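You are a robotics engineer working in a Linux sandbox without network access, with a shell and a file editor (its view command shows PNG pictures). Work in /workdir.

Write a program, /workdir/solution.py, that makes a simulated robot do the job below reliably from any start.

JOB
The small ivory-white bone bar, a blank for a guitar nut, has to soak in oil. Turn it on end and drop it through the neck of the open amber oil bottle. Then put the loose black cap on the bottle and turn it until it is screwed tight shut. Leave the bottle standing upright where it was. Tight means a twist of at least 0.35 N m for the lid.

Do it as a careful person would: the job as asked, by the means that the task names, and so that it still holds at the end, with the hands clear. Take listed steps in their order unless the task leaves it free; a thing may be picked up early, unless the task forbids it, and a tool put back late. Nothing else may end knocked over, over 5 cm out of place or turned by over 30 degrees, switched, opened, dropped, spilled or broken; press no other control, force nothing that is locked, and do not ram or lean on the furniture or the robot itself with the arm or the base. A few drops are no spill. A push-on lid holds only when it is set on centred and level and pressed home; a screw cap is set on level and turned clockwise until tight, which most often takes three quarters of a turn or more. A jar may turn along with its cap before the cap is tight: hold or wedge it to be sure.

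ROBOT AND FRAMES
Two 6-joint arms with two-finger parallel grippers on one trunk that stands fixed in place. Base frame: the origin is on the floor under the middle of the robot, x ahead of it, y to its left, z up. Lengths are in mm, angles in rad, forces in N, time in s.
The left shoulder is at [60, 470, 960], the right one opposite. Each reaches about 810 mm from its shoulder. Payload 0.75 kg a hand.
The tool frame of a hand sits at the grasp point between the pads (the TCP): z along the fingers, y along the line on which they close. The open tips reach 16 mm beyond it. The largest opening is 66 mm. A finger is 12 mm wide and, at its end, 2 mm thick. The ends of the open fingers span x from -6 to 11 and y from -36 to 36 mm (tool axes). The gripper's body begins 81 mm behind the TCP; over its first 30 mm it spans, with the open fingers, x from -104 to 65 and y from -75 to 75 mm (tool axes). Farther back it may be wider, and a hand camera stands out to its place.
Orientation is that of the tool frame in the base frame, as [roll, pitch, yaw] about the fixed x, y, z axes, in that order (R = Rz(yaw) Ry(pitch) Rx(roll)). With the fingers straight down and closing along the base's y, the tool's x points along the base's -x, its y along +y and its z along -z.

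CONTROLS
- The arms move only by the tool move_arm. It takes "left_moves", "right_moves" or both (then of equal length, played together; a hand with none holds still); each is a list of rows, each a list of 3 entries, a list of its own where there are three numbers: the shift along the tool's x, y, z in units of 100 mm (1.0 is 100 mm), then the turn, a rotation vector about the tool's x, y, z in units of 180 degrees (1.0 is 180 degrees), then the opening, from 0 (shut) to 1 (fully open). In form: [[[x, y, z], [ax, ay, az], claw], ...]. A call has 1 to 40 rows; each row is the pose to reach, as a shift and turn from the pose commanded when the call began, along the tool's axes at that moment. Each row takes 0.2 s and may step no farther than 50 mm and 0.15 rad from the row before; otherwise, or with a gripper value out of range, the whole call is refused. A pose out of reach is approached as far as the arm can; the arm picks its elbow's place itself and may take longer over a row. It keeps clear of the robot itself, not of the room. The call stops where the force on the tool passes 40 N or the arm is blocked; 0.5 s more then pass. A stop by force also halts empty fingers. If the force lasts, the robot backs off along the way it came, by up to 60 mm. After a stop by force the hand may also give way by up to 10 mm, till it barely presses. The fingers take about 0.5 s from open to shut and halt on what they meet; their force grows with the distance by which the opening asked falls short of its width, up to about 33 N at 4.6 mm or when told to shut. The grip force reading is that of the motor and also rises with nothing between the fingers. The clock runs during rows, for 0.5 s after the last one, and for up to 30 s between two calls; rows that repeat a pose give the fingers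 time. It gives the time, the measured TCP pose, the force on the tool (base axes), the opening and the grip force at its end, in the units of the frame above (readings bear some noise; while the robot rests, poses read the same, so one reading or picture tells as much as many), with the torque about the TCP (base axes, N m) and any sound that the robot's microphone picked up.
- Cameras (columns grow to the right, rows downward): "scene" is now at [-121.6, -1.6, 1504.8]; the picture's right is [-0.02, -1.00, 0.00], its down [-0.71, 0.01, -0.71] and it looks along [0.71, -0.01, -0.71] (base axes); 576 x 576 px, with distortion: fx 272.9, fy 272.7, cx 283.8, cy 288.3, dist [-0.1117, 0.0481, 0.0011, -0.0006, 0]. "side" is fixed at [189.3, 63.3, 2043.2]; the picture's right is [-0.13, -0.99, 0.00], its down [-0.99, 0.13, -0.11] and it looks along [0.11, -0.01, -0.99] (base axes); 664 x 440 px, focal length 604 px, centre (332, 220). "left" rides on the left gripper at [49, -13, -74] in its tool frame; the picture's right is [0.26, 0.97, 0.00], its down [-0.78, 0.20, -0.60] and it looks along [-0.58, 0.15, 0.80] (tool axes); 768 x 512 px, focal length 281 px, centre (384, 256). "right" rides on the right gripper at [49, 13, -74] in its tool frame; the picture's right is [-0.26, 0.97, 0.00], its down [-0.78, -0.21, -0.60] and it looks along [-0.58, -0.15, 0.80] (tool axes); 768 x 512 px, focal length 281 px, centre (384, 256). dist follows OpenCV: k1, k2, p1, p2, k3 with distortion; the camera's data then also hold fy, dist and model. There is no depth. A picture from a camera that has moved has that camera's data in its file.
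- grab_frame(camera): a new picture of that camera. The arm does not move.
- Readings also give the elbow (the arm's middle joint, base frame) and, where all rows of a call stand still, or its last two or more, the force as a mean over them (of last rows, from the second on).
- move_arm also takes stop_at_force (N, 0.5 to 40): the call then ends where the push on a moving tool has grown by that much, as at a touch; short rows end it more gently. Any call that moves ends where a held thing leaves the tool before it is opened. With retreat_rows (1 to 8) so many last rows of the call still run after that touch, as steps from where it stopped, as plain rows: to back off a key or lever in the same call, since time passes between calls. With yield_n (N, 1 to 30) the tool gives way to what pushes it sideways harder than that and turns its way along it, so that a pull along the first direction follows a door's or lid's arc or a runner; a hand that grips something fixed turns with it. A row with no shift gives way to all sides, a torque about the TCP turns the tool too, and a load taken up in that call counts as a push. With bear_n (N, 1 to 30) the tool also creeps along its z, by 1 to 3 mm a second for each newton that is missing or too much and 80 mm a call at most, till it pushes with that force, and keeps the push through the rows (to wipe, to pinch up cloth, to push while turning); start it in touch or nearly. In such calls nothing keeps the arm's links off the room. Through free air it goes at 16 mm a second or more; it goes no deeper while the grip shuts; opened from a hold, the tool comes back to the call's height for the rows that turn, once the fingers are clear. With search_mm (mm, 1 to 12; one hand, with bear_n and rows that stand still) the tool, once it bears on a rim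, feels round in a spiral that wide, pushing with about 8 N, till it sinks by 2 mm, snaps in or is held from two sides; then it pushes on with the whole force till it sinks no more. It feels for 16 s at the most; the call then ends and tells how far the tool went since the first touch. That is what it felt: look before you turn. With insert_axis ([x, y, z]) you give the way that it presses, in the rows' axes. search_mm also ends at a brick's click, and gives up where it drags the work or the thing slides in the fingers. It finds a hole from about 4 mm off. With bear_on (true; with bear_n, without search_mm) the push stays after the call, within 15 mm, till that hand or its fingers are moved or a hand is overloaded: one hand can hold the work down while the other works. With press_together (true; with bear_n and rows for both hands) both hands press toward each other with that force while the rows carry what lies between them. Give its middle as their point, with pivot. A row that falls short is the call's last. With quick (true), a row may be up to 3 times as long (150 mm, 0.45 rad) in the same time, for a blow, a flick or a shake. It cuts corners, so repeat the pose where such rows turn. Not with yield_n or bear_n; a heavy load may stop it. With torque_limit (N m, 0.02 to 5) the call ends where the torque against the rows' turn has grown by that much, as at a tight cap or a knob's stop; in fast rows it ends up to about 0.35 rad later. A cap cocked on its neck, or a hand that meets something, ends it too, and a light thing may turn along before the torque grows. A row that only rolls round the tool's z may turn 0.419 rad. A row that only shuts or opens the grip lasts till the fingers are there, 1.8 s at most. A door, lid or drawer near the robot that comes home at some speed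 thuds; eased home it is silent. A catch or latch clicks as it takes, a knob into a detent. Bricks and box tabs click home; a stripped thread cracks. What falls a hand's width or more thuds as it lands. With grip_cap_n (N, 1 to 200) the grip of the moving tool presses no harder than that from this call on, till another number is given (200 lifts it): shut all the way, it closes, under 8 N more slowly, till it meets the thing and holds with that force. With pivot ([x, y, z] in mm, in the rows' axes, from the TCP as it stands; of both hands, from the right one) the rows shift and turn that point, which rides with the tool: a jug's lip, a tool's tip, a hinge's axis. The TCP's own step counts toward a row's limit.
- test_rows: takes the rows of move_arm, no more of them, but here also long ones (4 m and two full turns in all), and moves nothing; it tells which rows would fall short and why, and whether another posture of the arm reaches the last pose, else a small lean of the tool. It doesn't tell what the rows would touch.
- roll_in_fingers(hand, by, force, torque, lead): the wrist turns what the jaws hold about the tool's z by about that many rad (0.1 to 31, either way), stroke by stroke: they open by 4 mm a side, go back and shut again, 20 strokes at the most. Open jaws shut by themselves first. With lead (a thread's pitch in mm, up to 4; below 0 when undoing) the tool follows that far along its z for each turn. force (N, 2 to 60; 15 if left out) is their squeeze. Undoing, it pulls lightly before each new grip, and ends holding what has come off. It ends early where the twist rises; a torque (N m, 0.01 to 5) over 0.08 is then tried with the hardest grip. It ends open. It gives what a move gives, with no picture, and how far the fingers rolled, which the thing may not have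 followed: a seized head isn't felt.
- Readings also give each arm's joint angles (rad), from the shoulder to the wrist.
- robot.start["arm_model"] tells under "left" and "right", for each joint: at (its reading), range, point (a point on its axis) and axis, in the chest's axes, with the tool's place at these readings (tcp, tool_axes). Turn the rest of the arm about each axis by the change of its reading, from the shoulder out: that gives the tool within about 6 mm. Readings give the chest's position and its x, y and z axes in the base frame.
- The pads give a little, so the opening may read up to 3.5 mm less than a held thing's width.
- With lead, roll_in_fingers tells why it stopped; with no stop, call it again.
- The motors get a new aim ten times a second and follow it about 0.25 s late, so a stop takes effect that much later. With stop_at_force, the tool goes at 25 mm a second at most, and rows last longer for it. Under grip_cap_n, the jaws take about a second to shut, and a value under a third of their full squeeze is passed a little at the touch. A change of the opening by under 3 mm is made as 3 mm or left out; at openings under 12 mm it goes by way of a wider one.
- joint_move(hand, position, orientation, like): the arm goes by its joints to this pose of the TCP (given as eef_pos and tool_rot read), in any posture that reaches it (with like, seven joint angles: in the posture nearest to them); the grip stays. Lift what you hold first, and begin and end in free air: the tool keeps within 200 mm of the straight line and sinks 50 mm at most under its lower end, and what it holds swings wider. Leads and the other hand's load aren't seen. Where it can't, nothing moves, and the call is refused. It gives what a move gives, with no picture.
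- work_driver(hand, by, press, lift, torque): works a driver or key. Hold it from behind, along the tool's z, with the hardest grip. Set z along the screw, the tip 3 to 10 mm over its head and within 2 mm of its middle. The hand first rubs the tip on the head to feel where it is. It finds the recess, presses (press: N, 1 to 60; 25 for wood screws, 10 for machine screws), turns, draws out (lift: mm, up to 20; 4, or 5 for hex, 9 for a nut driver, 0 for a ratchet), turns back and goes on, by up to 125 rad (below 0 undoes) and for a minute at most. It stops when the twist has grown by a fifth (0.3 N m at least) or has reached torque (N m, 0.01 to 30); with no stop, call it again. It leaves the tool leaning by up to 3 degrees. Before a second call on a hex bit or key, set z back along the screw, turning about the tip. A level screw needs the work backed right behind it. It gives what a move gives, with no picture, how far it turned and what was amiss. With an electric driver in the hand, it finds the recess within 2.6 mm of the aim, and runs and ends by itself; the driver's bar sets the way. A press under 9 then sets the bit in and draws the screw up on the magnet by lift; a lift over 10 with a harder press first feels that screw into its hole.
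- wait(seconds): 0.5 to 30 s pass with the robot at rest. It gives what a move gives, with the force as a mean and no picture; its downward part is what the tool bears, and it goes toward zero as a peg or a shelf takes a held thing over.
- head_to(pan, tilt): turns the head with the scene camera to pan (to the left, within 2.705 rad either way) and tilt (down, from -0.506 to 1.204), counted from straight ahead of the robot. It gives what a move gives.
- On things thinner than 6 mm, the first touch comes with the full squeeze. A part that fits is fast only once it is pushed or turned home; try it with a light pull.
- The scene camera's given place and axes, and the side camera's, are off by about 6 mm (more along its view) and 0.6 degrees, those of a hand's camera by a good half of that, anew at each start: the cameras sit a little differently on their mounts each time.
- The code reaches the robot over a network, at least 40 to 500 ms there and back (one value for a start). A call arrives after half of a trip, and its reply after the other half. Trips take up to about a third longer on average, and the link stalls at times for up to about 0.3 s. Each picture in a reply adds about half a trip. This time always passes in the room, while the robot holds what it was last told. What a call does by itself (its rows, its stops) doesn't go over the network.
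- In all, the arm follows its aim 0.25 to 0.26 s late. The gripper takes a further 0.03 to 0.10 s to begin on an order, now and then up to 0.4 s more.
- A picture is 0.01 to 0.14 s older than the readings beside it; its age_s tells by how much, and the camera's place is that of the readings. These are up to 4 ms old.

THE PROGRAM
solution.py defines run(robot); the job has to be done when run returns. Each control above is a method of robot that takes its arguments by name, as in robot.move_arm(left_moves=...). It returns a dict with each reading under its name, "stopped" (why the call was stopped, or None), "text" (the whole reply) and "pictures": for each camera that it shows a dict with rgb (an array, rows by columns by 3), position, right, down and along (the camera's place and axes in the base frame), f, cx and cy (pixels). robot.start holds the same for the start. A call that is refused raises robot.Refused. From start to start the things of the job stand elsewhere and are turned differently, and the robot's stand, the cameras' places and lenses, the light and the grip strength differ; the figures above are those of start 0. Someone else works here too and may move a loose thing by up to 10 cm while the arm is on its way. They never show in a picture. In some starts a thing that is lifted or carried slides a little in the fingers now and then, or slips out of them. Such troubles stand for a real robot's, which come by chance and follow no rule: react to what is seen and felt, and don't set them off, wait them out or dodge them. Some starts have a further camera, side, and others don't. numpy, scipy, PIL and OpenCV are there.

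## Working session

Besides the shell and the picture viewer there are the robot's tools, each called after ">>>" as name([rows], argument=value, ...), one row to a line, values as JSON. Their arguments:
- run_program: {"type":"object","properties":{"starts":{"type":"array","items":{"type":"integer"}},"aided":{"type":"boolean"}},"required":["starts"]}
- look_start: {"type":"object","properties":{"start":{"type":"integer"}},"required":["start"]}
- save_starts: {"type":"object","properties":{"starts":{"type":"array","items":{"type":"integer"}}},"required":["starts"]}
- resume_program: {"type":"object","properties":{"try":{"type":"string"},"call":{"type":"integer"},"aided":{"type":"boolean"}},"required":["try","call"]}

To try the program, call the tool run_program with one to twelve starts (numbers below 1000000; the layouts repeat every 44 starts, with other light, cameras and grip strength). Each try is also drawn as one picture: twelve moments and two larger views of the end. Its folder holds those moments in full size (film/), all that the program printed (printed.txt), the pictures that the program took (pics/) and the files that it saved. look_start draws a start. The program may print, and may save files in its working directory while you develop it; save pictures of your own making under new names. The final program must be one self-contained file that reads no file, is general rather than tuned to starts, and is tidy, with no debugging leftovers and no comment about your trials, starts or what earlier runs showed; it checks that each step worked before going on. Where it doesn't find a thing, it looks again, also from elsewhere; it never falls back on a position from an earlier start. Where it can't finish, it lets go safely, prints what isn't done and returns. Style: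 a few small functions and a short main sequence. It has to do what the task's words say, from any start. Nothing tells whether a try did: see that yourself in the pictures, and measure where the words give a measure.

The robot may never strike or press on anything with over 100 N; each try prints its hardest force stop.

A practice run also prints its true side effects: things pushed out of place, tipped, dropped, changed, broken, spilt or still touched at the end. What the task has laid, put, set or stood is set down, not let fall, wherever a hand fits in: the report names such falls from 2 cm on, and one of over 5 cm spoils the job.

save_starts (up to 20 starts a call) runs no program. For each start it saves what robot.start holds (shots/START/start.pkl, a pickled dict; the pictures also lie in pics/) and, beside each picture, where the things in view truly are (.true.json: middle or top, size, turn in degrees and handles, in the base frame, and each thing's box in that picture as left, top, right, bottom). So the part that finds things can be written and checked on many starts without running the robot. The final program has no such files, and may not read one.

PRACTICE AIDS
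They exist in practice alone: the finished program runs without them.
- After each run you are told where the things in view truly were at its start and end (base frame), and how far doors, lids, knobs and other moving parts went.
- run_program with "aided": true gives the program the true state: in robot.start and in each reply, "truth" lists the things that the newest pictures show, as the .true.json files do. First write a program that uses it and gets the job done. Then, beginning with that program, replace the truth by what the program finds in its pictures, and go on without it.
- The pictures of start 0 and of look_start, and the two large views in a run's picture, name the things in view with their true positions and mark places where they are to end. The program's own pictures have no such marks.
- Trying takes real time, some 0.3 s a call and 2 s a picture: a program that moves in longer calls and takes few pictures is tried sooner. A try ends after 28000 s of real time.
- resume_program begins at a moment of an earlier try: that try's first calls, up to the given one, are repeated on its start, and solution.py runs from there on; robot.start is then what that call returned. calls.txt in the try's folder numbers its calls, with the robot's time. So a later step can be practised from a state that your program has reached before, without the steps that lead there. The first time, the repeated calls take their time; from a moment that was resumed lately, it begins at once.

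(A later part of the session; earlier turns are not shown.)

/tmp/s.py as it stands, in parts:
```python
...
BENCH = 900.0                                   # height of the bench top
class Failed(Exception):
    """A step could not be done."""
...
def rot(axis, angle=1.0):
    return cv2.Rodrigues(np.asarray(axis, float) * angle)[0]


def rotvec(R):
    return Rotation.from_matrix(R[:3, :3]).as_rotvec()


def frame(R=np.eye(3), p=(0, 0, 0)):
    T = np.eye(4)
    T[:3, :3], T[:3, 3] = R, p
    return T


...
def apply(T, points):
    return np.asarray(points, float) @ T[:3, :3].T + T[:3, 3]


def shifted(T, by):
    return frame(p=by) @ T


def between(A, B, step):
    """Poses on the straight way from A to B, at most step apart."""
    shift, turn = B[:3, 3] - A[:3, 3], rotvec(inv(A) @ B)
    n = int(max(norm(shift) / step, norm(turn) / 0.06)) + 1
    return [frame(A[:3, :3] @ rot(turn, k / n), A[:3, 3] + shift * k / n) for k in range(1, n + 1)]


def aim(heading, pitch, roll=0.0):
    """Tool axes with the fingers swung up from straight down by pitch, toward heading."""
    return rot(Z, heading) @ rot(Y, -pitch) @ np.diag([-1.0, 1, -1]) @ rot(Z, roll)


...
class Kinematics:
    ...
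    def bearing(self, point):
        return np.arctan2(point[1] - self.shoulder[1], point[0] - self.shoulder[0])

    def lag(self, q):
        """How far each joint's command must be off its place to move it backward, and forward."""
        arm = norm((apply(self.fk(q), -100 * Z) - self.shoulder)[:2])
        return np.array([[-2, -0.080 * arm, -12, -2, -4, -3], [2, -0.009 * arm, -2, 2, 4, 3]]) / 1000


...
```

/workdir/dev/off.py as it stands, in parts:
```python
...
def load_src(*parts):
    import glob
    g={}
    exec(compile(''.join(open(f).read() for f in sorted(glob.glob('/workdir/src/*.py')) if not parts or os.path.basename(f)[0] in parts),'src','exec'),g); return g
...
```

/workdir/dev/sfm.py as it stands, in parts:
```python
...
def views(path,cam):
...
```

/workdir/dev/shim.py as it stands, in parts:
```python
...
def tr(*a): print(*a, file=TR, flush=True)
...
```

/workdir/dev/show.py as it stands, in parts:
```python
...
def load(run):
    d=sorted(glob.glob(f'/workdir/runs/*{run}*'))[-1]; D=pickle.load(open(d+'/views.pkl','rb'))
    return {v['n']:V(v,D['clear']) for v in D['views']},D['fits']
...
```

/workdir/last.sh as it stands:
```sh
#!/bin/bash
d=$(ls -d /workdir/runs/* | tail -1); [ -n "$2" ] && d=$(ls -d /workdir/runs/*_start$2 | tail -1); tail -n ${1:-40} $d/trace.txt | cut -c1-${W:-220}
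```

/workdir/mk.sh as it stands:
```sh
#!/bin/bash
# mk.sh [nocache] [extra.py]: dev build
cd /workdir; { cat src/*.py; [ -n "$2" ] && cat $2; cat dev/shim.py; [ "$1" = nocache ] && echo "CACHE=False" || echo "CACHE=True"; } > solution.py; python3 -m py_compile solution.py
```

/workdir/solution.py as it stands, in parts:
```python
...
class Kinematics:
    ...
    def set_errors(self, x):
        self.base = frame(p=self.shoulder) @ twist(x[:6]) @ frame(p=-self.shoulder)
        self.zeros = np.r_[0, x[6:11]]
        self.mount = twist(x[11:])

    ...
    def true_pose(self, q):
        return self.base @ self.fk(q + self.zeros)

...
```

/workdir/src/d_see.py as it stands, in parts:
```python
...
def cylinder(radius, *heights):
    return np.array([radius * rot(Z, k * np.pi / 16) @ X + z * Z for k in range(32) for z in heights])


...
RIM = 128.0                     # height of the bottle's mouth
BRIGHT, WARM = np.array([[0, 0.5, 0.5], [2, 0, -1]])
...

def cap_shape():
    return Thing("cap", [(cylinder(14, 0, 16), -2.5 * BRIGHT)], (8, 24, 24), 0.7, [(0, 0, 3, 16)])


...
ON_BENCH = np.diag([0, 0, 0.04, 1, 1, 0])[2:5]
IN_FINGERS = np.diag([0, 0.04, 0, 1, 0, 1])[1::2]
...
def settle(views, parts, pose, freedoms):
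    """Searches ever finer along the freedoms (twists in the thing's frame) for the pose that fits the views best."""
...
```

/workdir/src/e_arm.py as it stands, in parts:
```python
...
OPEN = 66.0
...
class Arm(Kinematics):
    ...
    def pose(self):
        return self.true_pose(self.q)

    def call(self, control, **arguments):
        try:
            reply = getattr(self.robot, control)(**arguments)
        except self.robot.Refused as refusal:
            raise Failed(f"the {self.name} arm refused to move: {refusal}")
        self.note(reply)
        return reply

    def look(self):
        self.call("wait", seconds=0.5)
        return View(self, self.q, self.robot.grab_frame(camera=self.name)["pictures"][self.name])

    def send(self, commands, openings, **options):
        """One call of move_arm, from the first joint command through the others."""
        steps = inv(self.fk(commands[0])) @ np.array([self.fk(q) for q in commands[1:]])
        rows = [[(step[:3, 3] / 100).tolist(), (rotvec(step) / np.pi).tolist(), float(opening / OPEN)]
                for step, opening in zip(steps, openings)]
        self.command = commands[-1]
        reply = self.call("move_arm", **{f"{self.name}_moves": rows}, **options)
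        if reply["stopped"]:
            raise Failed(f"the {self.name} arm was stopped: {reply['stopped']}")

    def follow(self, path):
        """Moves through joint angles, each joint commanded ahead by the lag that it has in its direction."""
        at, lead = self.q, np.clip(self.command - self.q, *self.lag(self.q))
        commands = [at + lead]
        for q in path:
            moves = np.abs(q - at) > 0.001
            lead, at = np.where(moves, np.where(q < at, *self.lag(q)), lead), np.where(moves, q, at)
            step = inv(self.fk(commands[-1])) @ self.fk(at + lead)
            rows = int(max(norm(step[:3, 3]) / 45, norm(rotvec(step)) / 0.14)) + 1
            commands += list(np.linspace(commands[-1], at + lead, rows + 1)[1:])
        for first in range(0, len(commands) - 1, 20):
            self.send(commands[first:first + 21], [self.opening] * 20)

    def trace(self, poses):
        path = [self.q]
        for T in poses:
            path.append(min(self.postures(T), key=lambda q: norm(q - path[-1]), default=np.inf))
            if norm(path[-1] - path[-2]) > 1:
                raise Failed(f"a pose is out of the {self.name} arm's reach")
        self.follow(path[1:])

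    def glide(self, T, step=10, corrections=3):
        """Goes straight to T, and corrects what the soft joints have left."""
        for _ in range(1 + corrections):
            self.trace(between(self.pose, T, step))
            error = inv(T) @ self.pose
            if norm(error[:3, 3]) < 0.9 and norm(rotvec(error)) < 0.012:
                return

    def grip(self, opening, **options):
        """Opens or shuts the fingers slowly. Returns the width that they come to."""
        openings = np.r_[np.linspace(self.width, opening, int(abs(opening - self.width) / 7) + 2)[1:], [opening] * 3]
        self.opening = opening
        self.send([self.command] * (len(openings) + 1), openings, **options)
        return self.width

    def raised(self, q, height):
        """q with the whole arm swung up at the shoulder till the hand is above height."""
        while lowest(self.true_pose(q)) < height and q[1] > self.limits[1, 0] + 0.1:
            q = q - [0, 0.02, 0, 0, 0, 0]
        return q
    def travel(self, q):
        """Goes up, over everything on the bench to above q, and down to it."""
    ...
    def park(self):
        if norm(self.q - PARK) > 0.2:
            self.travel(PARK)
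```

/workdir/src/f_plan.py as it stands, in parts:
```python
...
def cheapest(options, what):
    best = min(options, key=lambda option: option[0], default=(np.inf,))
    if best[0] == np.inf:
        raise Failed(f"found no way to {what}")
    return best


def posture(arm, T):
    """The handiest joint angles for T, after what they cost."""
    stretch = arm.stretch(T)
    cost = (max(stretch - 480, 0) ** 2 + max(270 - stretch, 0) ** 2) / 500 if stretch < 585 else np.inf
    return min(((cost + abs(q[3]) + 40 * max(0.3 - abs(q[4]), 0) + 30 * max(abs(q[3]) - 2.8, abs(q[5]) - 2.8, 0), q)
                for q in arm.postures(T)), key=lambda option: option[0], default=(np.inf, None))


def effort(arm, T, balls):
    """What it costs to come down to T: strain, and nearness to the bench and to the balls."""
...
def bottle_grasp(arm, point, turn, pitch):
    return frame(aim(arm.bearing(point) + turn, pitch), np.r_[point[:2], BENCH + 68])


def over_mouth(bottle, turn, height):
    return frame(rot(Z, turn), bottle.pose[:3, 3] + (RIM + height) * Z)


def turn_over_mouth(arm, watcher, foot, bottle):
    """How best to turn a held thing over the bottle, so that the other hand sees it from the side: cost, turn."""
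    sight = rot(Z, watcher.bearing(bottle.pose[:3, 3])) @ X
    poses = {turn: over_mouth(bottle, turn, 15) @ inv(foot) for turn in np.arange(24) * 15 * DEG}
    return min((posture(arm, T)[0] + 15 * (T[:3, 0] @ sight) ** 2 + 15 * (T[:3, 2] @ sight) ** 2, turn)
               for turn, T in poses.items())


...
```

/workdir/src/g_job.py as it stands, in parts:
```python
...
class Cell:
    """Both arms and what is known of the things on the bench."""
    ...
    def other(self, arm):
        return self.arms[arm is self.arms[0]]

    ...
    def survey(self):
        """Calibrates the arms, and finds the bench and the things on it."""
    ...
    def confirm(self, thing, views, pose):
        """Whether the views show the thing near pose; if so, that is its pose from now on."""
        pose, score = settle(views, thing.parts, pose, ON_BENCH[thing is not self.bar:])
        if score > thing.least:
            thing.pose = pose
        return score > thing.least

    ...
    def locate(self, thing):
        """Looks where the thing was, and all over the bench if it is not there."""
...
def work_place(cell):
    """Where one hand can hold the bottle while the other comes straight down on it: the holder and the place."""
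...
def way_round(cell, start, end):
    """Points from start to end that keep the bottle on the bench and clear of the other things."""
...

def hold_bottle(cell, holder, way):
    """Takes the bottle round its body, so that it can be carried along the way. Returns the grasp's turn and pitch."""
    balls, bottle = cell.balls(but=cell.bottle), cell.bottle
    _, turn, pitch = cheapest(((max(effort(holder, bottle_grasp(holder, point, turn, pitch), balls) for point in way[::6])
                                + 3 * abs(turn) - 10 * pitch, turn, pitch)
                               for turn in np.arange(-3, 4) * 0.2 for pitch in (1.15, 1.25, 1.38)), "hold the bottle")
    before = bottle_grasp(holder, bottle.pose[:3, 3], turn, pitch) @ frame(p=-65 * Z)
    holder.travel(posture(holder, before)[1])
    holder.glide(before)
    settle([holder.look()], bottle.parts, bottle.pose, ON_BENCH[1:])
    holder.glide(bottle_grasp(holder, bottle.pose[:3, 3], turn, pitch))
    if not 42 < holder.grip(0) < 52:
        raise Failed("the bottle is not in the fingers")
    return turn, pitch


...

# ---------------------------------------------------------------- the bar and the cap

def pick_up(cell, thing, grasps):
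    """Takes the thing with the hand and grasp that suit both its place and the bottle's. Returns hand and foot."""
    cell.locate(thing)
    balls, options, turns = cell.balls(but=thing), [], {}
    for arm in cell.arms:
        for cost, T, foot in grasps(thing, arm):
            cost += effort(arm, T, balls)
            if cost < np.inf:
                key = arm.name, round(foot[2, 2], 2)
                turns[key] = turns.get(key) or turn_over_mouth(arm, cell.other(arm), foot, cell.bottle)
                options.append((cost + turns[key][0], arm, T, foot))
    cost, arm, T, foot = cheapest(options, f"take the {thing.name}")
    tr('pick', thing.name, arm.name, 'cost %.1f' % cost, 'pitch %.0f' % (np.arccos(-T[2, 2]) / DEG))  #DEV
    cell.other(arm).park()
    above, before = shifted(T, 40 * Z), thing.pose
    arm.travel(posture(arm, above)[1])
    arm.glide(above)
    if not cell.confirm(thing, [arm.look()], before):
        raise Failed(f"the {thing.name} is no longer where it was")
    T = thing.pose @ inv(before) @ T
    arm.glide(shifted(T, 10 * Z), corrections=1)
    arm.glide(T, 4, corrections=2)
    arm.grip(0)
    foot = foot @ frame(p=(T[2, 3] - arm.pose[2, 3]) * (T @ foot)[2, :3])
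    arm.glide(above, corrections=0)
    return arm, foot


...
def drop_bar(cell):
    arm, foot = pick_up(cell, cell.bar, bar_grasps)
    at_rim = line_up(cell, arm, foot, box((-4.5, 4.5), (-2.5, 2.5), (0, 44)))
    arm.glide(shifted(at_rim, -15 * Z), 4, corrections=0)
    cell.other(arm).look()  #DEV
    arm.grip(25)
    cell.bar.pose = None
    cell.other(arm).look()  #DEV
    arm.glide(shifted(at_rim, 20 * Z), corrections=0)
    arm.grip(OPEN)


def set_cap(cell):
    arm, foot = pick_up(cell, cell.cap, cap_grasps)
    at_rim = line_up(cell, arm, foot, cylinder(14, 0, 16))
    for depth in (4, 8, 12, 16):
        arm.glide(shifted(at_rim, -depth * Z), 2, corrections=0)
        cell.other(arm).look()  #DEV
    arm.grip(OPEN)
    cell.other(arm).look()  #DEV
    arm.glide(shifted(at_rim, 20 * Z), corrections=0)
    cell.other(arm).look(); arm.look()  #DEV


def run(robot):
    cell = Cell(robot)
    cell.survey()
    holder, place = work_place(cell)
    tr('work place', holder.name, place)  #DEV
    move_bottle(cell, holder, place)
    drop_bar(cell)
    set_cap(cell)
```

View /workdir/pics/m.png

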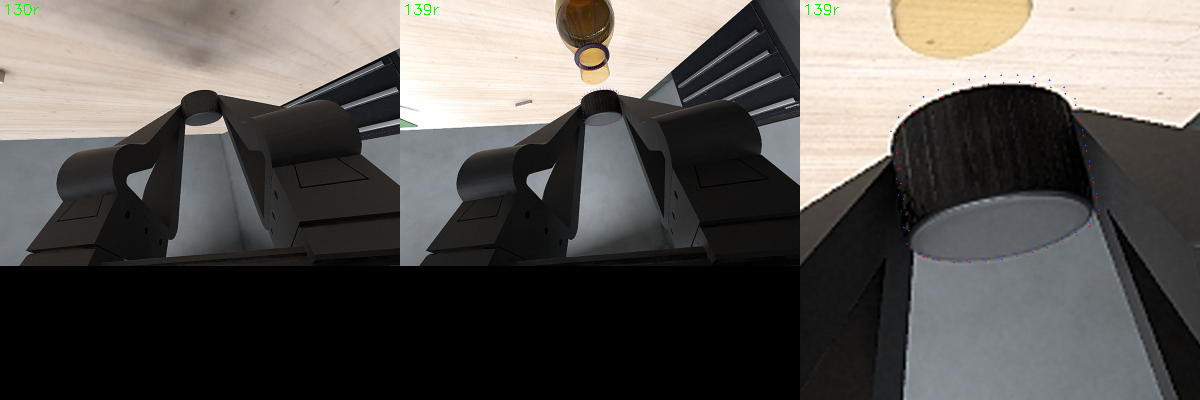

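```bash
cd /workdir; ./last.sh 400 12 | sed -n '9,15p' | cut -c1-150; sed -n 20,34p runs/015_start12/calls.txt | tr '\n' ';'; python3 - <<'E'
import sys; sys.path.insert(0,'dev')
from off import *
g=load_src('a','b'); s=pickle.load(open('shots/12/start.pkl','rb')); k=g['Kinematics'](s,'left'); k.set_errors(pickle.load(open('cache/12.pkl','rb'))[0][0])
for r in ('012','014','015'):
    D=pickle.load(open(f'runs/{r}_start12/views.pkl','rb')); print(r)
    for n,a,q0,C,q1,w in D['sends']:
        if 20<=n<=32: print(n,len(C),k.true_pose(q1)[:3,3],'cmd-q',((C[-1]-q1)*1000).round(),'forgot',((C[0]-prev)*1000).round(),w)
        prev=C[-1]
E
cat > x2.py <<'E'
def run(robot):
    print(robot.start['text'])
    for c in ('left','right','scene'):
        o=robot.grab_frame(camera=c); print([(x['name'],x['centre'],x.get('tilt')) for x in o['truth'] if 'bottle' in x['name']])
E
cp x2.py solution.py
```

```text
#15(4) 36s l glide [505.3 189.6 980.3] err [ 1.  -0.6  2.2] 0.8deg wd335 F[10. -8. -4.]
   truth #17 blank [523.0, 75.0, 904.0] y-46.0 t0 bottle [567.0, 154.0, 964.0] y-129.0 t0 lid [460.0, -70.0, 908.0] y-90.0 t0
   settle [17] parts 2 64 [556.2 155.6 900. ] moved [-3.1  0.   0. ] 0.0deg score 0.84
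#21(4) 44s l glide [559.3 155.6 968. ] err [ 1.4 -0.4  0.5] 0.3deg wd397 F[10. -6. -5.]
#22(1) 48s l grip 0 -> 44.2 31.0N
#24(2) 50s l glide [559.3 155.6 974. ] err [ 0.1  0.1 -3. ] 0.5deg wd397 F[10. -8. -5.]
carry [1.7 0.1 4.4] 44.6
20 42.7 s move_arm;21 44.0 s move_arm;22 48.2 s move_arm;23 49.3 s move_arm;24 50.4 s move_arm;25 54.9 s move_arm;26 59.0 s move_arm;27 63.2 s move_arm;28 64.3 s move_arm;29 65.4 s move_arm;30 67.1 s move_arm;31 69.2 s move_arm;32 71.6 s move_arm;33 74.3 s move_arm;34 79.2 s move_arm;012
20 2 [559.4 155.5 969. ] cmd-q [  0. -40.  -8.  -4.   1.  -2.] forgot [ 0.  0.  1. -2. -1.  0.] 65.9
21 2 [559.8 155.4 970. ] cmd-q [ -3. -39.   4.  -3.  -6.  -4.] forgot [0. 1. 0. 2. 0. 0.] 65.9
22 14 [559.7 155.8 971.3] cmd-q [ -1. -37.   3.   2.  -2.  -0.] forgot [0. 0. 0. 0. 0. 0.] 44.3
23 2 [559.6 156.5 971.4] cmd-q [  2. -47.  -1.  19.  10. -11.] forgot [ 0.  0. -5. -0.  0.  0.] 44.3
24 2 [559.6 157.4 971.6] cmd-q [  5. -43.  -1.   6.   2. -17.] forgot [  0.   7.  -1. -17.  -6.   8.] 44.3
25 18 [503.9 144.5 976.5] cmd-q [ -2. -33.   3. -24.  -9.  21.] forgot [-3.  4. -1. -4.  0. 14.] 44.6
26 17 [413.6  43.2 976.6] cmd-q [  0.   8. -21.   6.   3.   0.] forgot [  0.   0.  -5.  22.   5. -18.] 44.6
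27 17 [ 300.  -150.7  977.1] cmd-q [ 2. -2. -7.  4. -4.  2.] forgot [  0. -12.   9.  -4.   0.   0.] 44.6
28 2 [ 299.6 -151.4  976.9] cmd-q [ 2. -5.  3. 12. -2. -8.] forgot [ 0. -3.  0. -2.  0.  0.] 44.6
29 2 [ 299.9 -151.2  976.8] cmd-q [ -1.  -5.   3. -14.   7.   5.] forgot [  0.  -0.  -5. -10.   0.   5.] 44.6
30 5 [ 299.2 -151.1  976.9] cmd-q [-3.  6.  2.  7. -1. -3.] forgot [ 0.  0. -5. 12. -3. -2.] 44.6
31 8 [ 299.  -151.1  977.1] cmd-q [-4.  6.  1.  3.  1.  2.] forgot [0. 0. 0. 0. 0. 0.] 49.8
32 8 [275.3 -89.5 968.7] cmd-q [ -2. -84. -26.   4.  83.  -7.] forgot [  2. -11.  -3.  -1.   0.   0.] 65.8
014
20 2 [558.7 156.1 966.8] cmd-q [  0. -40. -10.  12. -12. -10.] forgot [ 2.  1.  0.  2.  1. -3.] 65.9
21 2 [560.1 156.9 970.5] cmd-q [  4. -40.   1.  -2.   6.  -2.] forgot [  0.   1.   0. -10.   8.   7.] 65.9
22 14 [559.5 156.4 972.3] cmd-q [  0. -37.  -0. -13.   8.  10.] forgot [0. 0. 0. 0. 0. 0.] 44.6
23 2 [558.3 156.1 971.4] cmd-q [ -1. -45. -13.   7.   9.   2.] forgot [ 0.  0. -2. 11. -4. -7.] 44.6
24 2 [558.2 156.4 971.6] cmd-q [  5. -41. -12.  18.  -3. -12.] forgot [ 0.  5.  1. -5. -5.  0.] 44.6
25 18 [504.5 144.6 974.3] cmd-q [  1. -39.   4. -18.  -7.   8.] forgot [ -3.   2.   0. -16.   0.   9.] 44.6
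26 17 [413.2  43.  975.1] cmd-q [ -2.   6. -21.  -5.   0.   3.] forgot [ 0.  3. -6. 16.  3. -5.] 44.6
27 17 [ 298.4 -149.6  972.2] cmd-q [ -0.  -5. -16.  -0.   3.   4.] forgot [  0. -10.   9.   3.   0.  -0.] 44.6
28 2 [ 298.5 -150.9  973.1] cmd-q [ -4.  -7. -10.   7.  -8.   0.] forgot [ 0. -0.  4.  0.  0. -1.] 44.6
29 2 [ 299.7 -150.9  974.8] cmd-q [ -3. -47.   1.  -0.  -2.  -2.] forgot [ 2.  0.  0. -5.  4.  0.] 44.6
30 4 [ 300.8 -151.2  972.1] cmd-q [  1.  -3.   4.  21.   2. -14.] forgot [ 1.  2. -3.  0.  0.  0.] 44.6
31 8 [ 302.  -150.3  971.3] cmd-q [ 1. -3.  2.  0.  4. -1.] forgot [0. 0. 0. 0. 0. 0.] 65.9
32 8 [279.7 -91.7 981.8] cmd-q [  1. -48.   1.  -1.   7.   2.] forgot [ 0. -2. -4.  0.  0.  0.] 65.9
015
20 2 [559.9 154.7 967.5] cmd-q [ 3. -8. -7.  8. -7. -5.] forgot [-1. -1.  1.  1.  0.  0.] 65.9
21 2 [560.7 155.2 968.5] cmd-q [  0. -42.   3. -11.  -4.   7.] forgot [-1.  0.  0. -6.  3.  2.] 65.9
22 14 [560.  154.4 969.7] cmd-q [ -2. -41.   2. -12.  -0.   2.] forgot [0. 0. 0. 0. 0. 0.] 44.2
23 2 [558.9 154.4 970. ] cmd-q [ -1. -48.  -2.  12.   8.  -5.] forgot [ 0.  1. -4. 10.  0.  0.] 44.2
24 2 [559.4 155.7 971. ] cmd-q [ -0. -44.  -2.  10.   0. -11.] forgot [  0.   8.  -0. -10.  -4.   2.] 44.2
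25 18 [504.6 143.8 978.4] cmd-q [  1. -31.   4. -12.  -9.   9.] forgot [ 0.  4. -0. -8.  0.  8.] 44.6
26 17 [415.8  44.3 978.3] cmd-q [  3.  10. -20.  -2.   1.  12.] forgot [ 0.  0. -6. 10.  5. -6.] 44.6
27 17 [ 303.  -150.1  978.7] cmd-q [ 5. -1. -5. -9. -1. 12.] forgot [ -1. -14.   8.   0.   0.  -9.] 44.6
28 2 [ 300.7 -151.2  978.7] cmd-q [ 4. -2.  6. 11. -8. -5.] forgot [-3. -4.  0.  7.  0. -9.] 44.6
29 2 [ 301.7 -151.2  978.5] cmd-q [ 4. -6.  5.  1.  8. -6.] forgot [-2. -3. -8. -9.  4.  2.] 44.6
30 5 [ 301.5 -151.   978.5] cmd-q [ 3.  5.  4. -8.  8. -1.] forgot [-2.  0. -7.  0. -4.  3.] 44.6
31 8 [ 301.  -151.1  978.9] cmd-q [ 2.  6.  3. -4.  8. -2.] forgot [0. 0. 0. 0. 0. 0.] 49.6
32 8 [269.9 -91.4 966. ] cmd-q [-14. -94. -31. -16. 102.   9.] forgot [ -0. -11.  -5.   2.  -4.   0.] 65.6
```

>>> resume_program(try="015_start12", call=25, aided=true)

```text
start 12: the program ran to its end; ended at 57 s after 3 calls; force stops 0; side effects: oil bottle was pushed out of place; oil bottle is still touched; picture: runs/016_start12/film.png
truly, at the start (base frame, mm): bone nut blank middle [523.0, 75.0, 904.0], turned -46.0 degrees; fretboard oil bottle middle [567.0, 154.0, 964.0], turned -129.0 degrees; fret spacing card middle [399.0, 348.0, 902.0], turned -152.0 degrees; lid middle [460.0, -70.0, 908.0], turned -90.0 degrees
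truly, at the end (base frame, mm): bone nut blank middle [523.0, 75.0, 904.0], turned -46.0 degrees; fretboard oil bottle middle [513.0, 144.0, 966.0], turned -131.0 degrees; outer handscrew handle middle [577.0, 345.0, 926.0], turned to -0.0 degrees (shut 0.0, open 360.0); lid middle [460.0, -70.0, 908.0], turned -90.0 degrees; fret spacing card middle [399.0, 348.0, 902.0], turned -152.0 degrees; blue masking tape roll middle [551.0, 422.0, 971.0], turned -90.0 degrees; handscrew jaw middle [569.0, 426.0, 925.0], turned to -0.0 degrees (shut -12.0, open 38.0); wooden handscrew clamp middle [533.0, 464.0, 925.0], turned -153.0 degrees; blue pencil middle [446.0, 457.0, 906.0], turned -162.0 degrees; inner handscrew handle middle [495.0, 507.0, 927.0], turned to -0.0 degrees (shut 0.0, open 360.0); blue bar clamp middle [240.0, 140.0, 734.0], turned -90.0 degrees; blue bar clamp jaw middle [240.0, 15.0, 734.0], slid to 0.0 (shut 0.0, open 420.0); blue bar clamp handle middle [241.0, -42.0, 747.0], turned to -0.0 degrees (shut 0.0, open 360.0); spiral notepad middle [491.0, 565.0, 905.0], turned -156.0 degrees; mahogany offcut middle [310.0, 538.0, 933.0], turned -135.0 degrees
truly, parts that move: inner handscrew handle turns from 0 (shut) to 360 (open) degrees: -0 at the start, -0 to -0 on the way, -0 at the end; handscrew jaw turns from -12 (shut) to 38 (open) degrees: -0 at the start, -0 to -0 on the way, -0 at the end; outer handscrew handle turns from 0 (shut) to 360 (open) degrees: -0 at the start, -0 to -0 on the way, -0 at the end; blue bar clamp pad slides from 0 (shut) to 25 (open) mm: -0 at the start, -0 to -0 on the way, -0 at the end; blue bar clamp jaw slides from 0 (shut) to 420 (open) mm: 0 at the start, 0 to 0 on the way, 0 at the end; blue bar clamp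 handle turns from 0 (shut) to 360 (open) degrees: -0 at the start, -0 to -0 on the way, -0 at the end
time_s: 54.9
left_eef_pos: [511.6, 151.2, 987.7]
left_tool_rot: [2.859, 1.426, 2.26]
left_wrist_force: [12.7, -10.3, -6.1]
left_wrist_torque: [0.25, 0.35, 0.04]
left_gripper_width: 44.6
left_gripper_force: 30.3
left_joint angles: [0.625, 0.297, 0.0, 2.068, 0.047, -0.654, -0.075]
left_elbow: [177.2, 385.0, 1229.1]
right_eef_pos: [300.3, -469.6, 1158.3]
right_tool_rot: [3.14, -0.009, 3.138]
right_wrist_force: [-0.6, 0.3, -0.1]
right_wrist_torque: [-0.02, -0.02, -0.03]
right_gripper_width: 65.9
right_gripper_force: 0.1
right_joint angles: [0.0, -0.335, 0.0, 1.583, 0.002, 1.904, 0.003]
right_elbow: [18.0, -470.1, 1262.9]
left joints allow a turn about the tool's z of: [2.967, -3.142]
chest position: [0.1, 0.2, 959.8]
chest axes: [[1.0, 0.0, 0.0], [0.0, 1.0, 0.0], [0.0, 0.0, 1.0]]
head pan, tilt: [-0.086, 0.881]
[('fretboard oil bottle', [513.0, 144.0, 966.0], 5)]
[('fretboard oil bottle', [513.0, 144.0, 966.0], 5)]
[('fretboard oil bottle', [513.0, 144.0, 966.0], 5)]
```

```bash
cd /workdir
python3 - <<'E'
s=open('src/e_arm.py').read()
s=s.replace("""        at, lead = self.q, np.clip(self.command - self.q, *self.lag(self.q))
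        commands = [at + lead]
""","""        at, lead, commands = self.q, self.command - self.q, [self.command]
""")
s=s.replace("""        for _ in range(1 + corrections):
            self.trace(between(self.pose, T, step))
            error = inv(T) @ self.pose
            if norm(error[:3, 3]) < 0.9 and norm(rotvec(error)) < 0.012:
                return
""","""        self.trace(between(self.pose, T, step))
        for _ in range(corrections):
            error = inv(T) @ self.pose
            if norm(error[:3, 3]) < 0.9 and norm(rotvec(error)) < 0.012:
                return
            self.command = self.slack()
            self.trace([T])

    def slack(self):
        \"\"\"The command nearest to the present one with which the arm presses on nothing.\"\"\"
        return self.q + np.clip(self.command - self.q, *self.lag(self.q))

    def let_go(self, opening=OPEN):
        self.send([self.command, self.slack()], [self.opening])
        self.grip(opening)
""")
s=s.replace("""        if reply["stopped"]:
""","""        if reply["stopped"]:
            self.command = self.q + self.lag(self.q).mean(0)
""")
open('src/e_arm.py','w').write(s)

s=open('src/f_plan.py').read()
s=s.replace("""    return frame(aim(arm.bearing(point) + turn, pitch), np.r_[point[:2], BENCH + 68])
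""","""    return frame(aim(arm.bearing(point) + turn, pitch), np.r_[point[:2], BENCH + 70]) @ frame(p=-5 * Z)
""")
open('src/f_plan.py','w').write(s)

s=open('src/d_see.py').read()
s=s.replace('''def cap_shape():''','''CAPPED = [(cylinder(14, 110, RIM + 6), -2 * WARM)]      # the ring with the cap above it


def cap_shape():''')
open('src/d_see.py','w').write(s)

s=open('src/g_job.py').read()
a=s.index('def hold_bottle'); 
s=s[:a]+'''def hold_bottle(cell, holder, way, pitches):
    """Takes the bottle round its body, so that it can be carried along the way. Returns the grasp's turn and pitch."""
    balls, bottle = cell.balls(but=cell.bottle), cell.bottle
    _, turn, pitch = cheapest(((max(effort(holder, bottle_grasp(holder, point, turn, pitch), balls) for point in way[::6])
                                + 3 * abs(turn) - 10 * pitch, turn, pitch)
                               for turn in np.arange(-3, 4) * 0.2 for pitch in pitches), "hold the bottle")
    before = bottle_grasp(holder, bottle.pose[:3, 3], turn, pitch) @ frame(p=-55 * Z)
    holder.travel(posture(holder, before)[1])
    holder.glide(before, corrections=1)
    settle([holder.look()], bottle.parts, bottle.pose, ON_BENCH[1:])
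    holder.glide(bottle_grasp(holder, bottle.pose[:3, 3], turn, pitch))
    if not 42 < holder.grip(0) < 52:
        raise Failed("the bottle is not in the fingers")
    return turn, pitch


def carry_bottle(cell, holder, way, grasp):
    """Carries the held bottle just above the bench, stands it at the way's end and leaves it."""
    poses = [shifted(bottle_grasp(holder, point, *grasp), 16 * Z) for point in way]
    holder.glide(poses[0], 4, corrections=1)
    holder.trace(poses)
    holder.glide(poses[-1], corrections=1)
    holder.look()  #DEV
    holder.glide(shifted(poses[-1], -20 * Z), 3, corrections=0)
    cell.bottle.pose = frame(p=np.r_[apply(holder.pose, 5 * Z)[:2], BENCH])
    holder.let_go()
    holder.glide(holder.pose @ frame(p=-55 * Z), corrections=0)
    holder.look()  #DEV


def move_bottle(cell, holder, place):
    cell.locate(cell.bottle)
    cell.other(holder).park()
    way = way_round(cell, cell.bottle.pose[:3, 3], place)
    carry_bottle(cell, holder, way, hold_bottle(cell, holder, way, (1.15, 1.25, 1.38)))


'''+s[s.index('# ---------------------------------------------------------------- the bar and the cap'):]
s=s.replace("""    foot = foot @ frame(p=(T[2, 3] - arm.pose[2, 3]) * (T @ foot)[2, :3])
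""","""    foot = frame(p=(inv(arm.pose) @ T @ foot - foot)[:3, 3] * [1, 0, 1]) @ foot
""")
a=s.index('def set_cap')
s=s[:a]+'''def set_cap(cell):
    arm, foot = pick_up(cell, cell.cap, cap_grasps)
    arm.look()  #DEV
    bottle = cell.bottle
    turn = turn_over_mouth(arm, cell.other(arm), foot, bottle)[1]
    arm.travel(posture(arm, over_mouth(bottle, turn, 25) @ inv(foot))[1])
    for k in range(30):
        if k % 5 == 0:
            arm.glide(over_mouth(bottle, turn, 22) @ inv(foot), corrections=1)
            view = arm.look()
            cell.confirm(bottle, [view], bottle.pose)
            pivot = frame(p=12 * Z)
            settle([view], [(apply(inv(pivot) @ foot, cylinder(14, 0, 16)), -2.5 * BRIGHT)], arm.pose @ pivot, IN_FINGERS[1:])
        at_rim = shifted(over_mouth(bottle, turn, 0) @ inv(foot), 0.55 * np.sqrt(k) * rot(Z, 2.4 * k) @ X)
        arm.glide(shifted(at_rim, 4 * Z), 4, corrections=2)
        arm.look()  #DEV
        arm.glide(shifted(at_rim, -10 * Z), 2, corrections=0)
        tr('PECK', k, arm.pose[:3, 3] - at_rim[:3, 3])  #DEV
        if arm.pose[2, 3] < at_rim[2, 3] - 5:
            break
    else:
        raise Failed("the cap does not go onto the neck")
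    arm.let_go(45)
    cell.cap.pose, bottle.parts = None, CAPPED
    arm.glide(shifted(at_rim, 30 * Z), corrections=0)
    arm.look()  #DEV
    arm.grip(OPEN)


def screw_cap(cell, holder, home):
    turner, bottle = cell.other(holder), cell.bottle
    cell.locate(bottle)
    turner.park()
    way = way_round(cell, bottle.pose[:3, 3], home)
    grasp = hold_bottle(cell, holder, way, [1.43])
    R = aim(turner.bearing(bottle.pose[:3, 3]), 0)
    above = frame(R, bottle.pose[:3, 3] + (RIM + 40) * Z)
    turner.opening = 42
    turner.travel(posture(turner, above)[1])
    turner.glide(above, corrections=1)
    cell.confirm(bottle, [turner.look()], bottle.pose)
    turner.glide(frame(R, bottle.pose[:3, 3] + (RIM + 8) * Z), 5)
    turner.look()  #DEV
    turner.grip(0)
    for k in range(3):
        reply = turner.call("roll_in_fingers", hand=turner.name, by=6.0, force=30, torque=0.5, lead=3)
        tr(turner.pose[:3, 3], turner.q, turner.width, holder.robot.last[holder.name + '_wrist_torque'])  #DEV
        turner.look()  #DEV
    turner.command, turner.opening = turner.q + turner.lag(turner.q).mean(0), 42
    turner.glide(shifted(turner.pose, 45 * Z), corrections=0)
    turner.opening = OPEN
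    turner.park()
    holder.call("wait", seconds=0.5)
    carry_bottle(cell, holder, way, grasp)
    holder.park()


def run(robot):
    cell = Cell(robot)
    cell.survey()
    home = cell.bottle.pose[:3, 3]
    holder, place = work_place(cell)
    tr('work place', holder.name, place)  #DEV
    move_bottle(cell, holder, place)
    drop_bar(cell)
    set_cap(cell)
    screw_cap(cell, holder, home)
'''
s=s.replace("    arm.grip(25)\n","    arm.let_go(25)\n")
open('src/g_job.py','w').write(s)
E
./mk.sh c
```

```text
(no output)
```

>>> run_program(starts=[12], aided=true)

```text
start 12: the program ran to its end; ended at 608 s after 236 calls; force stops 0; side effects: none; picture: runs/017_start12/film.png
truly, at the start (base frame, mm): bone nut blank middle [523.0, 75.0, 904.0], turned -46.0 degrees; fretboard oil bottle middle [567.0, 154.0, 964.0], turned -129.0 degrees; fret spacing card middle [399.0, 348.0, 902.0], turned -152.0 degrees; lid middle [460.0, -70.0, 908.0], turned -90.0 degrees
truly, at the end (base frame, mm): bone nut blank middle [562.0, 158.0, 917.0], turned -139.0 degrees; fretboard oil bottle middle [562.0, 157.0, 964.0], turned -154.0 degrees; mahogany offcut middle [310.0, 538.0, 933.0], turned -135.0 degrees; blue pencil middle [446.0, 457.0, 906.0], turned -162.0 degrees; fret spacing card middle [399.0, 348.0, 902.0], turned -152.0 degrees; inner handscrew handle middle [495.0, 507.0, 927.0], turned to -0.0 degrees (shut 0.0, open 360.0); blue masking tape roll middle [551.0, 422.0, 971.0], turned -90.0 degrees; wooden handscrew clamp middle [533.0, 464.0, 925.0], turned -153.0 degrees; spiral notepad middle [491.0, 565.0, 905.0], turned -156.0 degrees; loose ebony fretboard middle [481.0, 652.0, 912.0], turned -177.0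 degrees; handscrew jaw middle [569.0, 426.0, 925.0], turned to -0.0 degrees (shut -12.0, open 38.0); green bench mat middle [466.0, 667.0, 901.0], turned -90.0 degrees; outer handscrew handle middle [577.0, 345.0, 926.0], turned to -0.0 degrees (shut 0.0, open 360.0); small glue bottle middle [492.0, 694.0, 911.0], turned -178.0 degrees; guitar neck middle [344.0, 836.0, 976.0], turned 18.0 degrees; lid middle [562.0, 157.0, 1024.0], turned -10.0 degrees
truly, parts that move: inner handscrew handle turns from 0 (shut) to 360 (open) degrees: -0 at the start, -0 to -0 on the way, -0 at the end; handscrew jaw turns from -12 (shut) to 38 (open) degrees: -0 at the start, -0 to -0 on the way, -0 at the end; outer handscrew handle turns from 0 (shut) to 360 (open) degrees: -0 at the start, -0 to -0 on the way, -0 at the end; blue bar clamp pad slides from 0 (shut) to 25 (open) mm: -0 at the start, -0 to -0 on the way, -0 at the end; blue bar clamp jaw slides from 0 (shut) to 420 (open) mm: 0 at the start, 0 to 0 on the way, 0 at the end; blue bar clamp handle turns from 0 (shut) to 360 (open) degrees: -0 at the start, -0 to -0 on the way, -0 at the end; grey bar clamp handle turns from 0 (shut) to 360 (open) degrees: 0 at the start, 0 to 0 on the way, 0 at the end; grey bar clamp jaw slides from 0 (shut) to 420 (open) mm: 0 at the start, 0 to 0 on the way, 0 at the end
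```

```bash
cd /workdir; cat > tl.sh <<'E'
#!/bin/bash
# tl.sh start 'from-regex' ['to-regex']: compact trace
W=${W:-600} ./last.sh 3000 $1 | sed -n "/$2/,${3:+/$3/}${3:-\$}p" 2>/dev/null | sed 's/\.0\b//g; s/  */ /g; s/\[ /[/g'
E
cat > tl.sh <<'E'
#!/bin/bash
# tl.sh start 'from-regex' ['to-regex']: compact trace
to='$'; [ -n "$3" ] && to="/$3/"
W=${W:-600} /workdir/last.sh 3000 $1 | sed -n "/$2/,${to}p" | sed 's/\.0\b//g; s/  */ /g; s/\[ /[/g; s/parts [0-9]* [0-9]* //'
E
chmod +x tl.sh; ./tl.sh 12 'grip 0' 'pick bar' | head -14;  ./tl.sh 12 'pick cap' | sed 's/blank[^t]*t[0-9]*//'
```

```text
#18(1) 44s l grip 0 -> 46.2 30.9N
#20(2) 47s l glide [555. 158.6 986.9] err [-0.5 -0.5 -1.7] 0.4deg wd394 F[0. -1. -11.]
#25(2) 62s l glide [298.2 -145.4 986.9] err [-0.3 -0.4 -0.6] 0.4deg wd469 F[-8. 19. 0.]
 truth #27 blank [523, 75, 904] y-46 t0 bottle [308, -150, 979] y-166 t0 lid [460, -70, 908] y-90 t0
#28(1) 66s l glide [298.2 -145.4 966.9] err [-1. -1.6 5.1] 0.4deg wd466 F[2. -4. 6.]
#30(1) 70s l grip 66 -> 65.9 0.1N
#31(1) 72s l glide [277.1 -96.7 982. ] err [-0.4 -2.8 3.3] 0.5deg wd415 F[6. -18. -6.]
 truth #33 blank [523, 75, 904] y-46 t0 bottle [307, -152, 964] y-166 t0 lid [460, -70, 908] y-90 t0
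#37(4) 84s l travel [422. 159. 1120.] q[0.7 -0.2 1.9 0. 0.4 -2.7] err [-1.2 1.9 4.9]
 truth #39 blank [523, 75, 904] y-46 t0 bottle [307, -152, 964] y-166 t0 lid [460, -70, 908] y-90 t0
 settle [39] [515.7 77.5 900. ] moved [0.3 1.3 0. ] 0.1deg score 0.49
#42(3) 98s l travel [561. 235. 1119.] q[0.4 0.1 1.4 -0. 0.7 2.8] err [-1.2 0.3 2.4]
 truth #44 blank [523, 75, 904] y-46 t0 bottle [307, -152, 964] y-166 t0 lid [460, -70, 908] y-90 t0
#45(1) 103s l travel [458. 45. 1122.] q[0.8 0.3 1.3 0. 0.7 2.8] err [-1.2 1.9 3.8]
pick cap right cost 3.7 pitch 24
#140(3) 298s r travel [454. -73. 967.] q[0.8 0.4 1.3 0.1 0.9 0. ] err [2.4 -1.3 6.8]
#144(4) 303s r glide [451.7 -71.3 960.1] err [-0.9 -1.1 -2.2] 0.6deg wd511 F[-15. -14. -3.]
 truth #146  bottle [307, -152, 964] y-166 t0 lid [460, -70, 908] y-90 t0
 settle [146] [452.6 -68.8 900. ] moved [-0.4 1.1 0. ] 0.0deg score 0.97
#147(1) 307s r glide [451.3 -70.2 930.1] err [0.4 0.4 0.4] 0.4deg wd502 F[2. 1. 5.]
#148(1) 308s r glide [451.3 -70.2 920.1] err [0.1 0.9 0. ] 0.3deg wd499 F[3. 2. 6.]
#149(1) 312s r grip 0 -> 26.2 29.9N
#150(1) 314s r glide [451.7 -71.3 960.1] err [-0.7 -0.4 -5.7] 1.0deg wd511 F[1. 0. -10.]
 truth #152  bottle [307, -152, 964] y-166 t0 lid [460, -72, 944] y-89 t1
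#155(3) 322s r travel [298. -150. 1074.] q[1.1 -0.1 1.7 -0.3 1.2 0.9] err [0.2 0.7 1.1]
#157(2) 324s r glide [298.1 -151.1 1069.6] err [0.3 -0.1 -2.3] 0.3deg wd447 F[8. 12. 5.]
 truth #159  bottle [307, -152, 964] y-166 t0 lid [306, -152, 1055] y-119 t0
 settle [159] [300.6 -151. 900. ] moved [1.3 -0.2 0. ] 0.0deg score 0.85
 settle [159] [304. -149.9 1055. ] moved [1. 0.3 -0.9] 0.0deg score 0.71
#162(3) 331s r glide [299.4 -151.3 1051.6] err [0.6 -1. -1.1] 0.5deg wd435 F[-5. -9. -4.]
 truth #164  bottle [307, -152, 964] y-166 t0 lid [308, -153, 1039] y-120 t0
#165(1) 335s r glide [299.4 -151.3 1037.6] err [1. 0.1 0.6] 0.3deg wd427 F[1. 2. 11.]
PECK 0 [1. 0.1 -9.4]
#167(1) 339s r grip 45 -> 45.3 0.0N
#168(1) 341s r glide [299.4 -151.3 1077.6] err [-0.2 -0.8 -4.9] 0.8deg wd452 F[0. 2. -10.]
 truth #170  bottle [308, -152, 964] y-166 t0 lid [308, -152, 1026] y-120 t0
#171(1) 345s r grip 66 -> 65.6 0.1N
#174(3) 354s r travel [236. -237. 1094.] q[0.9 -0.8 2.3 0.1 0.7 2.7] err [0.2 0.4 -1. ]
 truth #176  bottle [308, -152, 964] y-166 t0 lid [308, -152, 1026] y-120 t0
 settle [176] [302.1 -151.2 900. ] moved [1.4 -0.2 0. ] 0.0deg score 0.96
#180(4) 365s r travel [292. -472. 1161.] q[0. -0.3 1.6 0. 1.9 0. ] err [-1.5 0.4 0.3]
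#183(3) 374s l travel [280. -96. 982.] q[1.2 0.5 1.8 0. -0.6 -0.1] err [-0.4 0.1 3.4]
#185(2) 376s l glide [280.5 -95.9 978.4] err [-0.6 0.2 -0.4] 0.3deg wd412 F[-6. 11. 4.]
 truth #187  bottle [308, -152, 964] y-166 t0 lid [308, -152, 1026] y-120 t0
 settle [187] [298. -147.1 900. ] moved [-4.1 4.1 0. ] 0.0deg score 0.37
#191(4) 384s l glide [300.3 -146.6 970.7] err [0.3 -0.8 1.5] 0.2deg wd466 F[7. -17. -6.]
#192(1) 388s l grip 0 -> 46.2 30.5N
#194(2) 393s r travel [303. -151. 1067.] q[0.9 0.1 1.4 0. 1.6 0. ] err [0.5 0.5 -0.6]
#196(2) 395s r glide [302.1 -151.2 1068. ] err [-0.3 -0.5 -1.2] 0.6deg wd505 F[-2. -1. -8.]
 truth #198  bottle [311, -149, 965] y-166 t1 lid [312, -149, 1028] y-120 t1
 settle [198] [305.2 -147.5 900. ] moved [3.1 3.8 0. ] 0.0deg score 0.67
#199(1) 400s r glide [305.2 -147.5 1036. ] err [-0.3 -0.4 -0.5] 0.1deg wd490 F[0. 2. 6.]
 truth #201  bottle [311, -149, 966] y-166 t1 lid [312, -148, 1028] y-120 t1
#202(1) 405s r grip 0 -> 26.2 31.5N
 #203 roll_in_fingers {'hand': 'right', 'by': 6, 'force': 30, 'torque': 0.5, 'lead': 3} | fingers rolled: 4.782 strokes: 6 stopped: the twist at the wrist rose to the torque asked for
[303.4 -147.5 1034.1] [0.9 0.2 1.5 0.1 1.5 1.9] 41.3 [0.03, -0.04, -0.04]
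 truth #205  bottle [310, -147, 970] y-172 t3 lid [309, -144, 1030] y-26 t3
 #206 roll_in_fingers {'hand': 'right', 'by': 6, 'force': 30, 'torque': 0.5, 'lead': 3} | fingers rolled: 0.14 strokes: 3
[304.6 -146.6 1033.2] [0.9 0.2 1.5 0.1 1.5 3.1] 65.9 [0.15, 0.17, 0.03]
 truth #208  bottle [311, -143, 971] y-179 t1 lid [311, -145, 1031] y-34 t1
 #209 roll_in_fingers {'hand': 'right', 'by': 6, 'force': 30, 'torque': 0.5, 'lead': 3} | fingers rolled: 0.349 strokes: 3 stopped: the arm has no room for the strokes
[302.8 -146.2 1034.6] [0.9 0.2 1.5 0.1 1.5 2.5] 26.2 [0.02, -0.02, 0]
 truth #211  bottle [310, -142, 972] y169 t3 lid [311, -145, 1031] y-47 t3
#212(1) 556s r glide [303. -146.2 1079.7] err [0.9 -0.6 -2.8] 0.2deg wd517 F[-10. -13. -10.]
#216(4) 565s r travel [296. -470. 1159.] q[0. -0.3 1.6 0. 1.9 0. ] err [2.6 1.5 -1.9]
#219(2) 568s l glide [300.3 -146.6 986.7] err [-0. -0.1 0.7] 0.3deg wd467 F[0. 2. -12.]
#224(2) 584s l glide [555.3 158. 986.7] err [-1.2 -2.8 9.8] 1.4deg wd391 F[-7. 1. 12.]
 truth #226  bottle [561, 157, 964] y-154 t1 lid [562, 158, 1024] y-10 t1
#227(1) 589s l glide [555.3 158. 966.7] err [1.1 -3.2 29.9] 3.8deg wd389 F[-3. -1. 21.]
#229(1) 592s l grip 66 -> 65.8 0.0N
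#230(1) 595s l glide [511.8 186.9 995.6] err [0.6 -1.7 -3.8] 0.4deg wd338 F[13. -10. -7.]
 truth #232  bottle [562, 157, 964] y-154 t0 lid [562, 157, 1024] y-10 t0
#236(4) 607s l travel [291. 473. 1155.] q[0. -0.3 1.6 0. 1.9 0. ] err [-0.6 -0.1 -2.3]
```

```bash
cd /workdir; cat > x2.py <<'E'
import numpy as np
def run(robot):
    f=open('trace.txt','w')
    def show(tag,o,pic=True):
        t=''
        if pic:
            T={x['name'].split()[-1]:x for x in robot.grab_frame(camera='right')['truth']}
            t=' '.join(f"{k} {T[k]['centre']} y{T[k]['yaw']} t{T[k]['tilt']}" for k in ('bottle','lid') if k in T)
        print(tag,'j7',o['right_joint angles'][6],'Tr',o['right_wrist_torque'][2],'Tl',o['left_wrist_torque'][2],'z',o['right_eef_pos'][2],o['left_eef_pos'][2],o['right_gripper_width'],t,o['stopped'] or '',[l for l in o['text'].split('\n') if 'ound' in l],file=f,flush=True)
    def roll(a,n,op,hold=0,**k): return robot.move_arm(right_moves=[[[0,0,0],[0,0,a*min(i+1,n)/n/np.pi],op] for i in range(n+hold)],**k)
    s=1.43
    o=robot.move_arm(left_moves=[[[.3*np.sin(s)*i/4,0,.3*np.cos(s)*i/4],[0,0,0],0] for i in range(1,5)]); show('press',o)
    show('open',roll(0,4,.6)); show('back',roll(-1.2,6,.6,2))
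    for k in range(3):
        show('shut',roll(0,5,0))
        o=roll(2.0,20,0,3,torque_limit=0.25); show('turn',o)
        if o['stopped']: break
        show('open',roll(0,4,.6)); show('back',roll(-2.0,6,.6,2))
    for k in range(14): show('more',roll(0.04,2,0,3))
    show('wait',robot.wait(seconds=2))
    for k in range(4): show('less',roll(-0.03,2,0,3))
    show('open',roll(0,4,.6))
E
cp x2.py solution.py; python3 dev/show.py 017_start12 4 340 39:40 187 198:50 "205:90:(304,-147,1030)"
```

```text
(no output)
```

>>> resume_program(try="017_start12", call=202, aided=true)

```text
start 12: the program ran to its end; ended at 502 s after 66 calls; force stops 0; side effects: oil bottle was pushed out of place; oil bottle is still touched; picture: runs/018_start12/film.png
truly, at the start (base frame, mm): bone nut blank middle [523.0, 75.0, 904.0], turned -46.0 degrees; fretboard oil bottle middle [567.0, 154.0, 964.0], turned -129.0 degrees; fret spacing card middle [399.0, 348.0, 902.0], turned -152.0 degrees; lid middle [460.0, -70.0, 908.0], turned -90.0 degrees
truly, at the end (base frame, mm): bone nut blank middle [311.0, -149.0, 917.0], turned -155.0 degrees; fretboard oil bottle middle [312.0, -149.0, 964.0], turned -170.0 degrees; lid middle [312.0, -149.0, 1024.0], turned -84.0 degrees; blue bar clamp handle middle [241.0, -42.0, 747.0], turned to -0.0 degrees (shut 0.0, open 360.0); blue bar clamp jaw middle [240.0, 15.0, 734.0], slid to 0.0 (shut 0.0, open 420.0); blue bar clamp pad middle [241.0, 54.0, 747.0], slid to -0.0 (shut 0.0, open 25.0); grey bar clamp handle middle [231.0, -62.0, 608.0], turned to 0.0 degrees (shut 0.0, open 360.0); grey bar clamp jaw middle [230.0, -5.0, 594.0], slid to 0.0 (shut 0.0, open 420.0); grey bar clamp pad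 middle [231.0, 34.0, 608.0], slid to 0.0 (shut 0.0, open 25.0)
truly, parts that move: inner handscrew handle turns from 0 (shut) to 360 (open) degrees: -0 at the start, -0 to -0 on the way, -0 at the end; handscrew jaw turns from -12 (shut) to 38 (open) degrees: -0 at the start, -0 to -0 on the way, -0 at the end; outer handscrew handle turns from 0 (shut) to 360 (open) degrees: -0 at the start, -0 to -0 on the way, -0 at the end; blue bar clamp pad slides from 0 (shut) to 25 (open) mm: -0 at the start, -0 to -0 on the way, -0 at the end; blue bar clamp jaw slides from 0 (shut) to 420 (open) mm: 0 at the start, 0 to 0 on the way, 0 at the end; blue bar clamp handle turns from 0 (shut) to 360 (open) degrees: -0 at the start, -0 to -0 on the way, -0 at the end; grey bar clamp handle turns from 0 (shut) to 360 (open) degrees: 0 at the start, 0 to 0 on the way, 0 at the end; grey bar clamp pad slides from 0 (shut) to 25 (open) mm: 0 at the start, 0 to 0 on the way, 0 at the end
```

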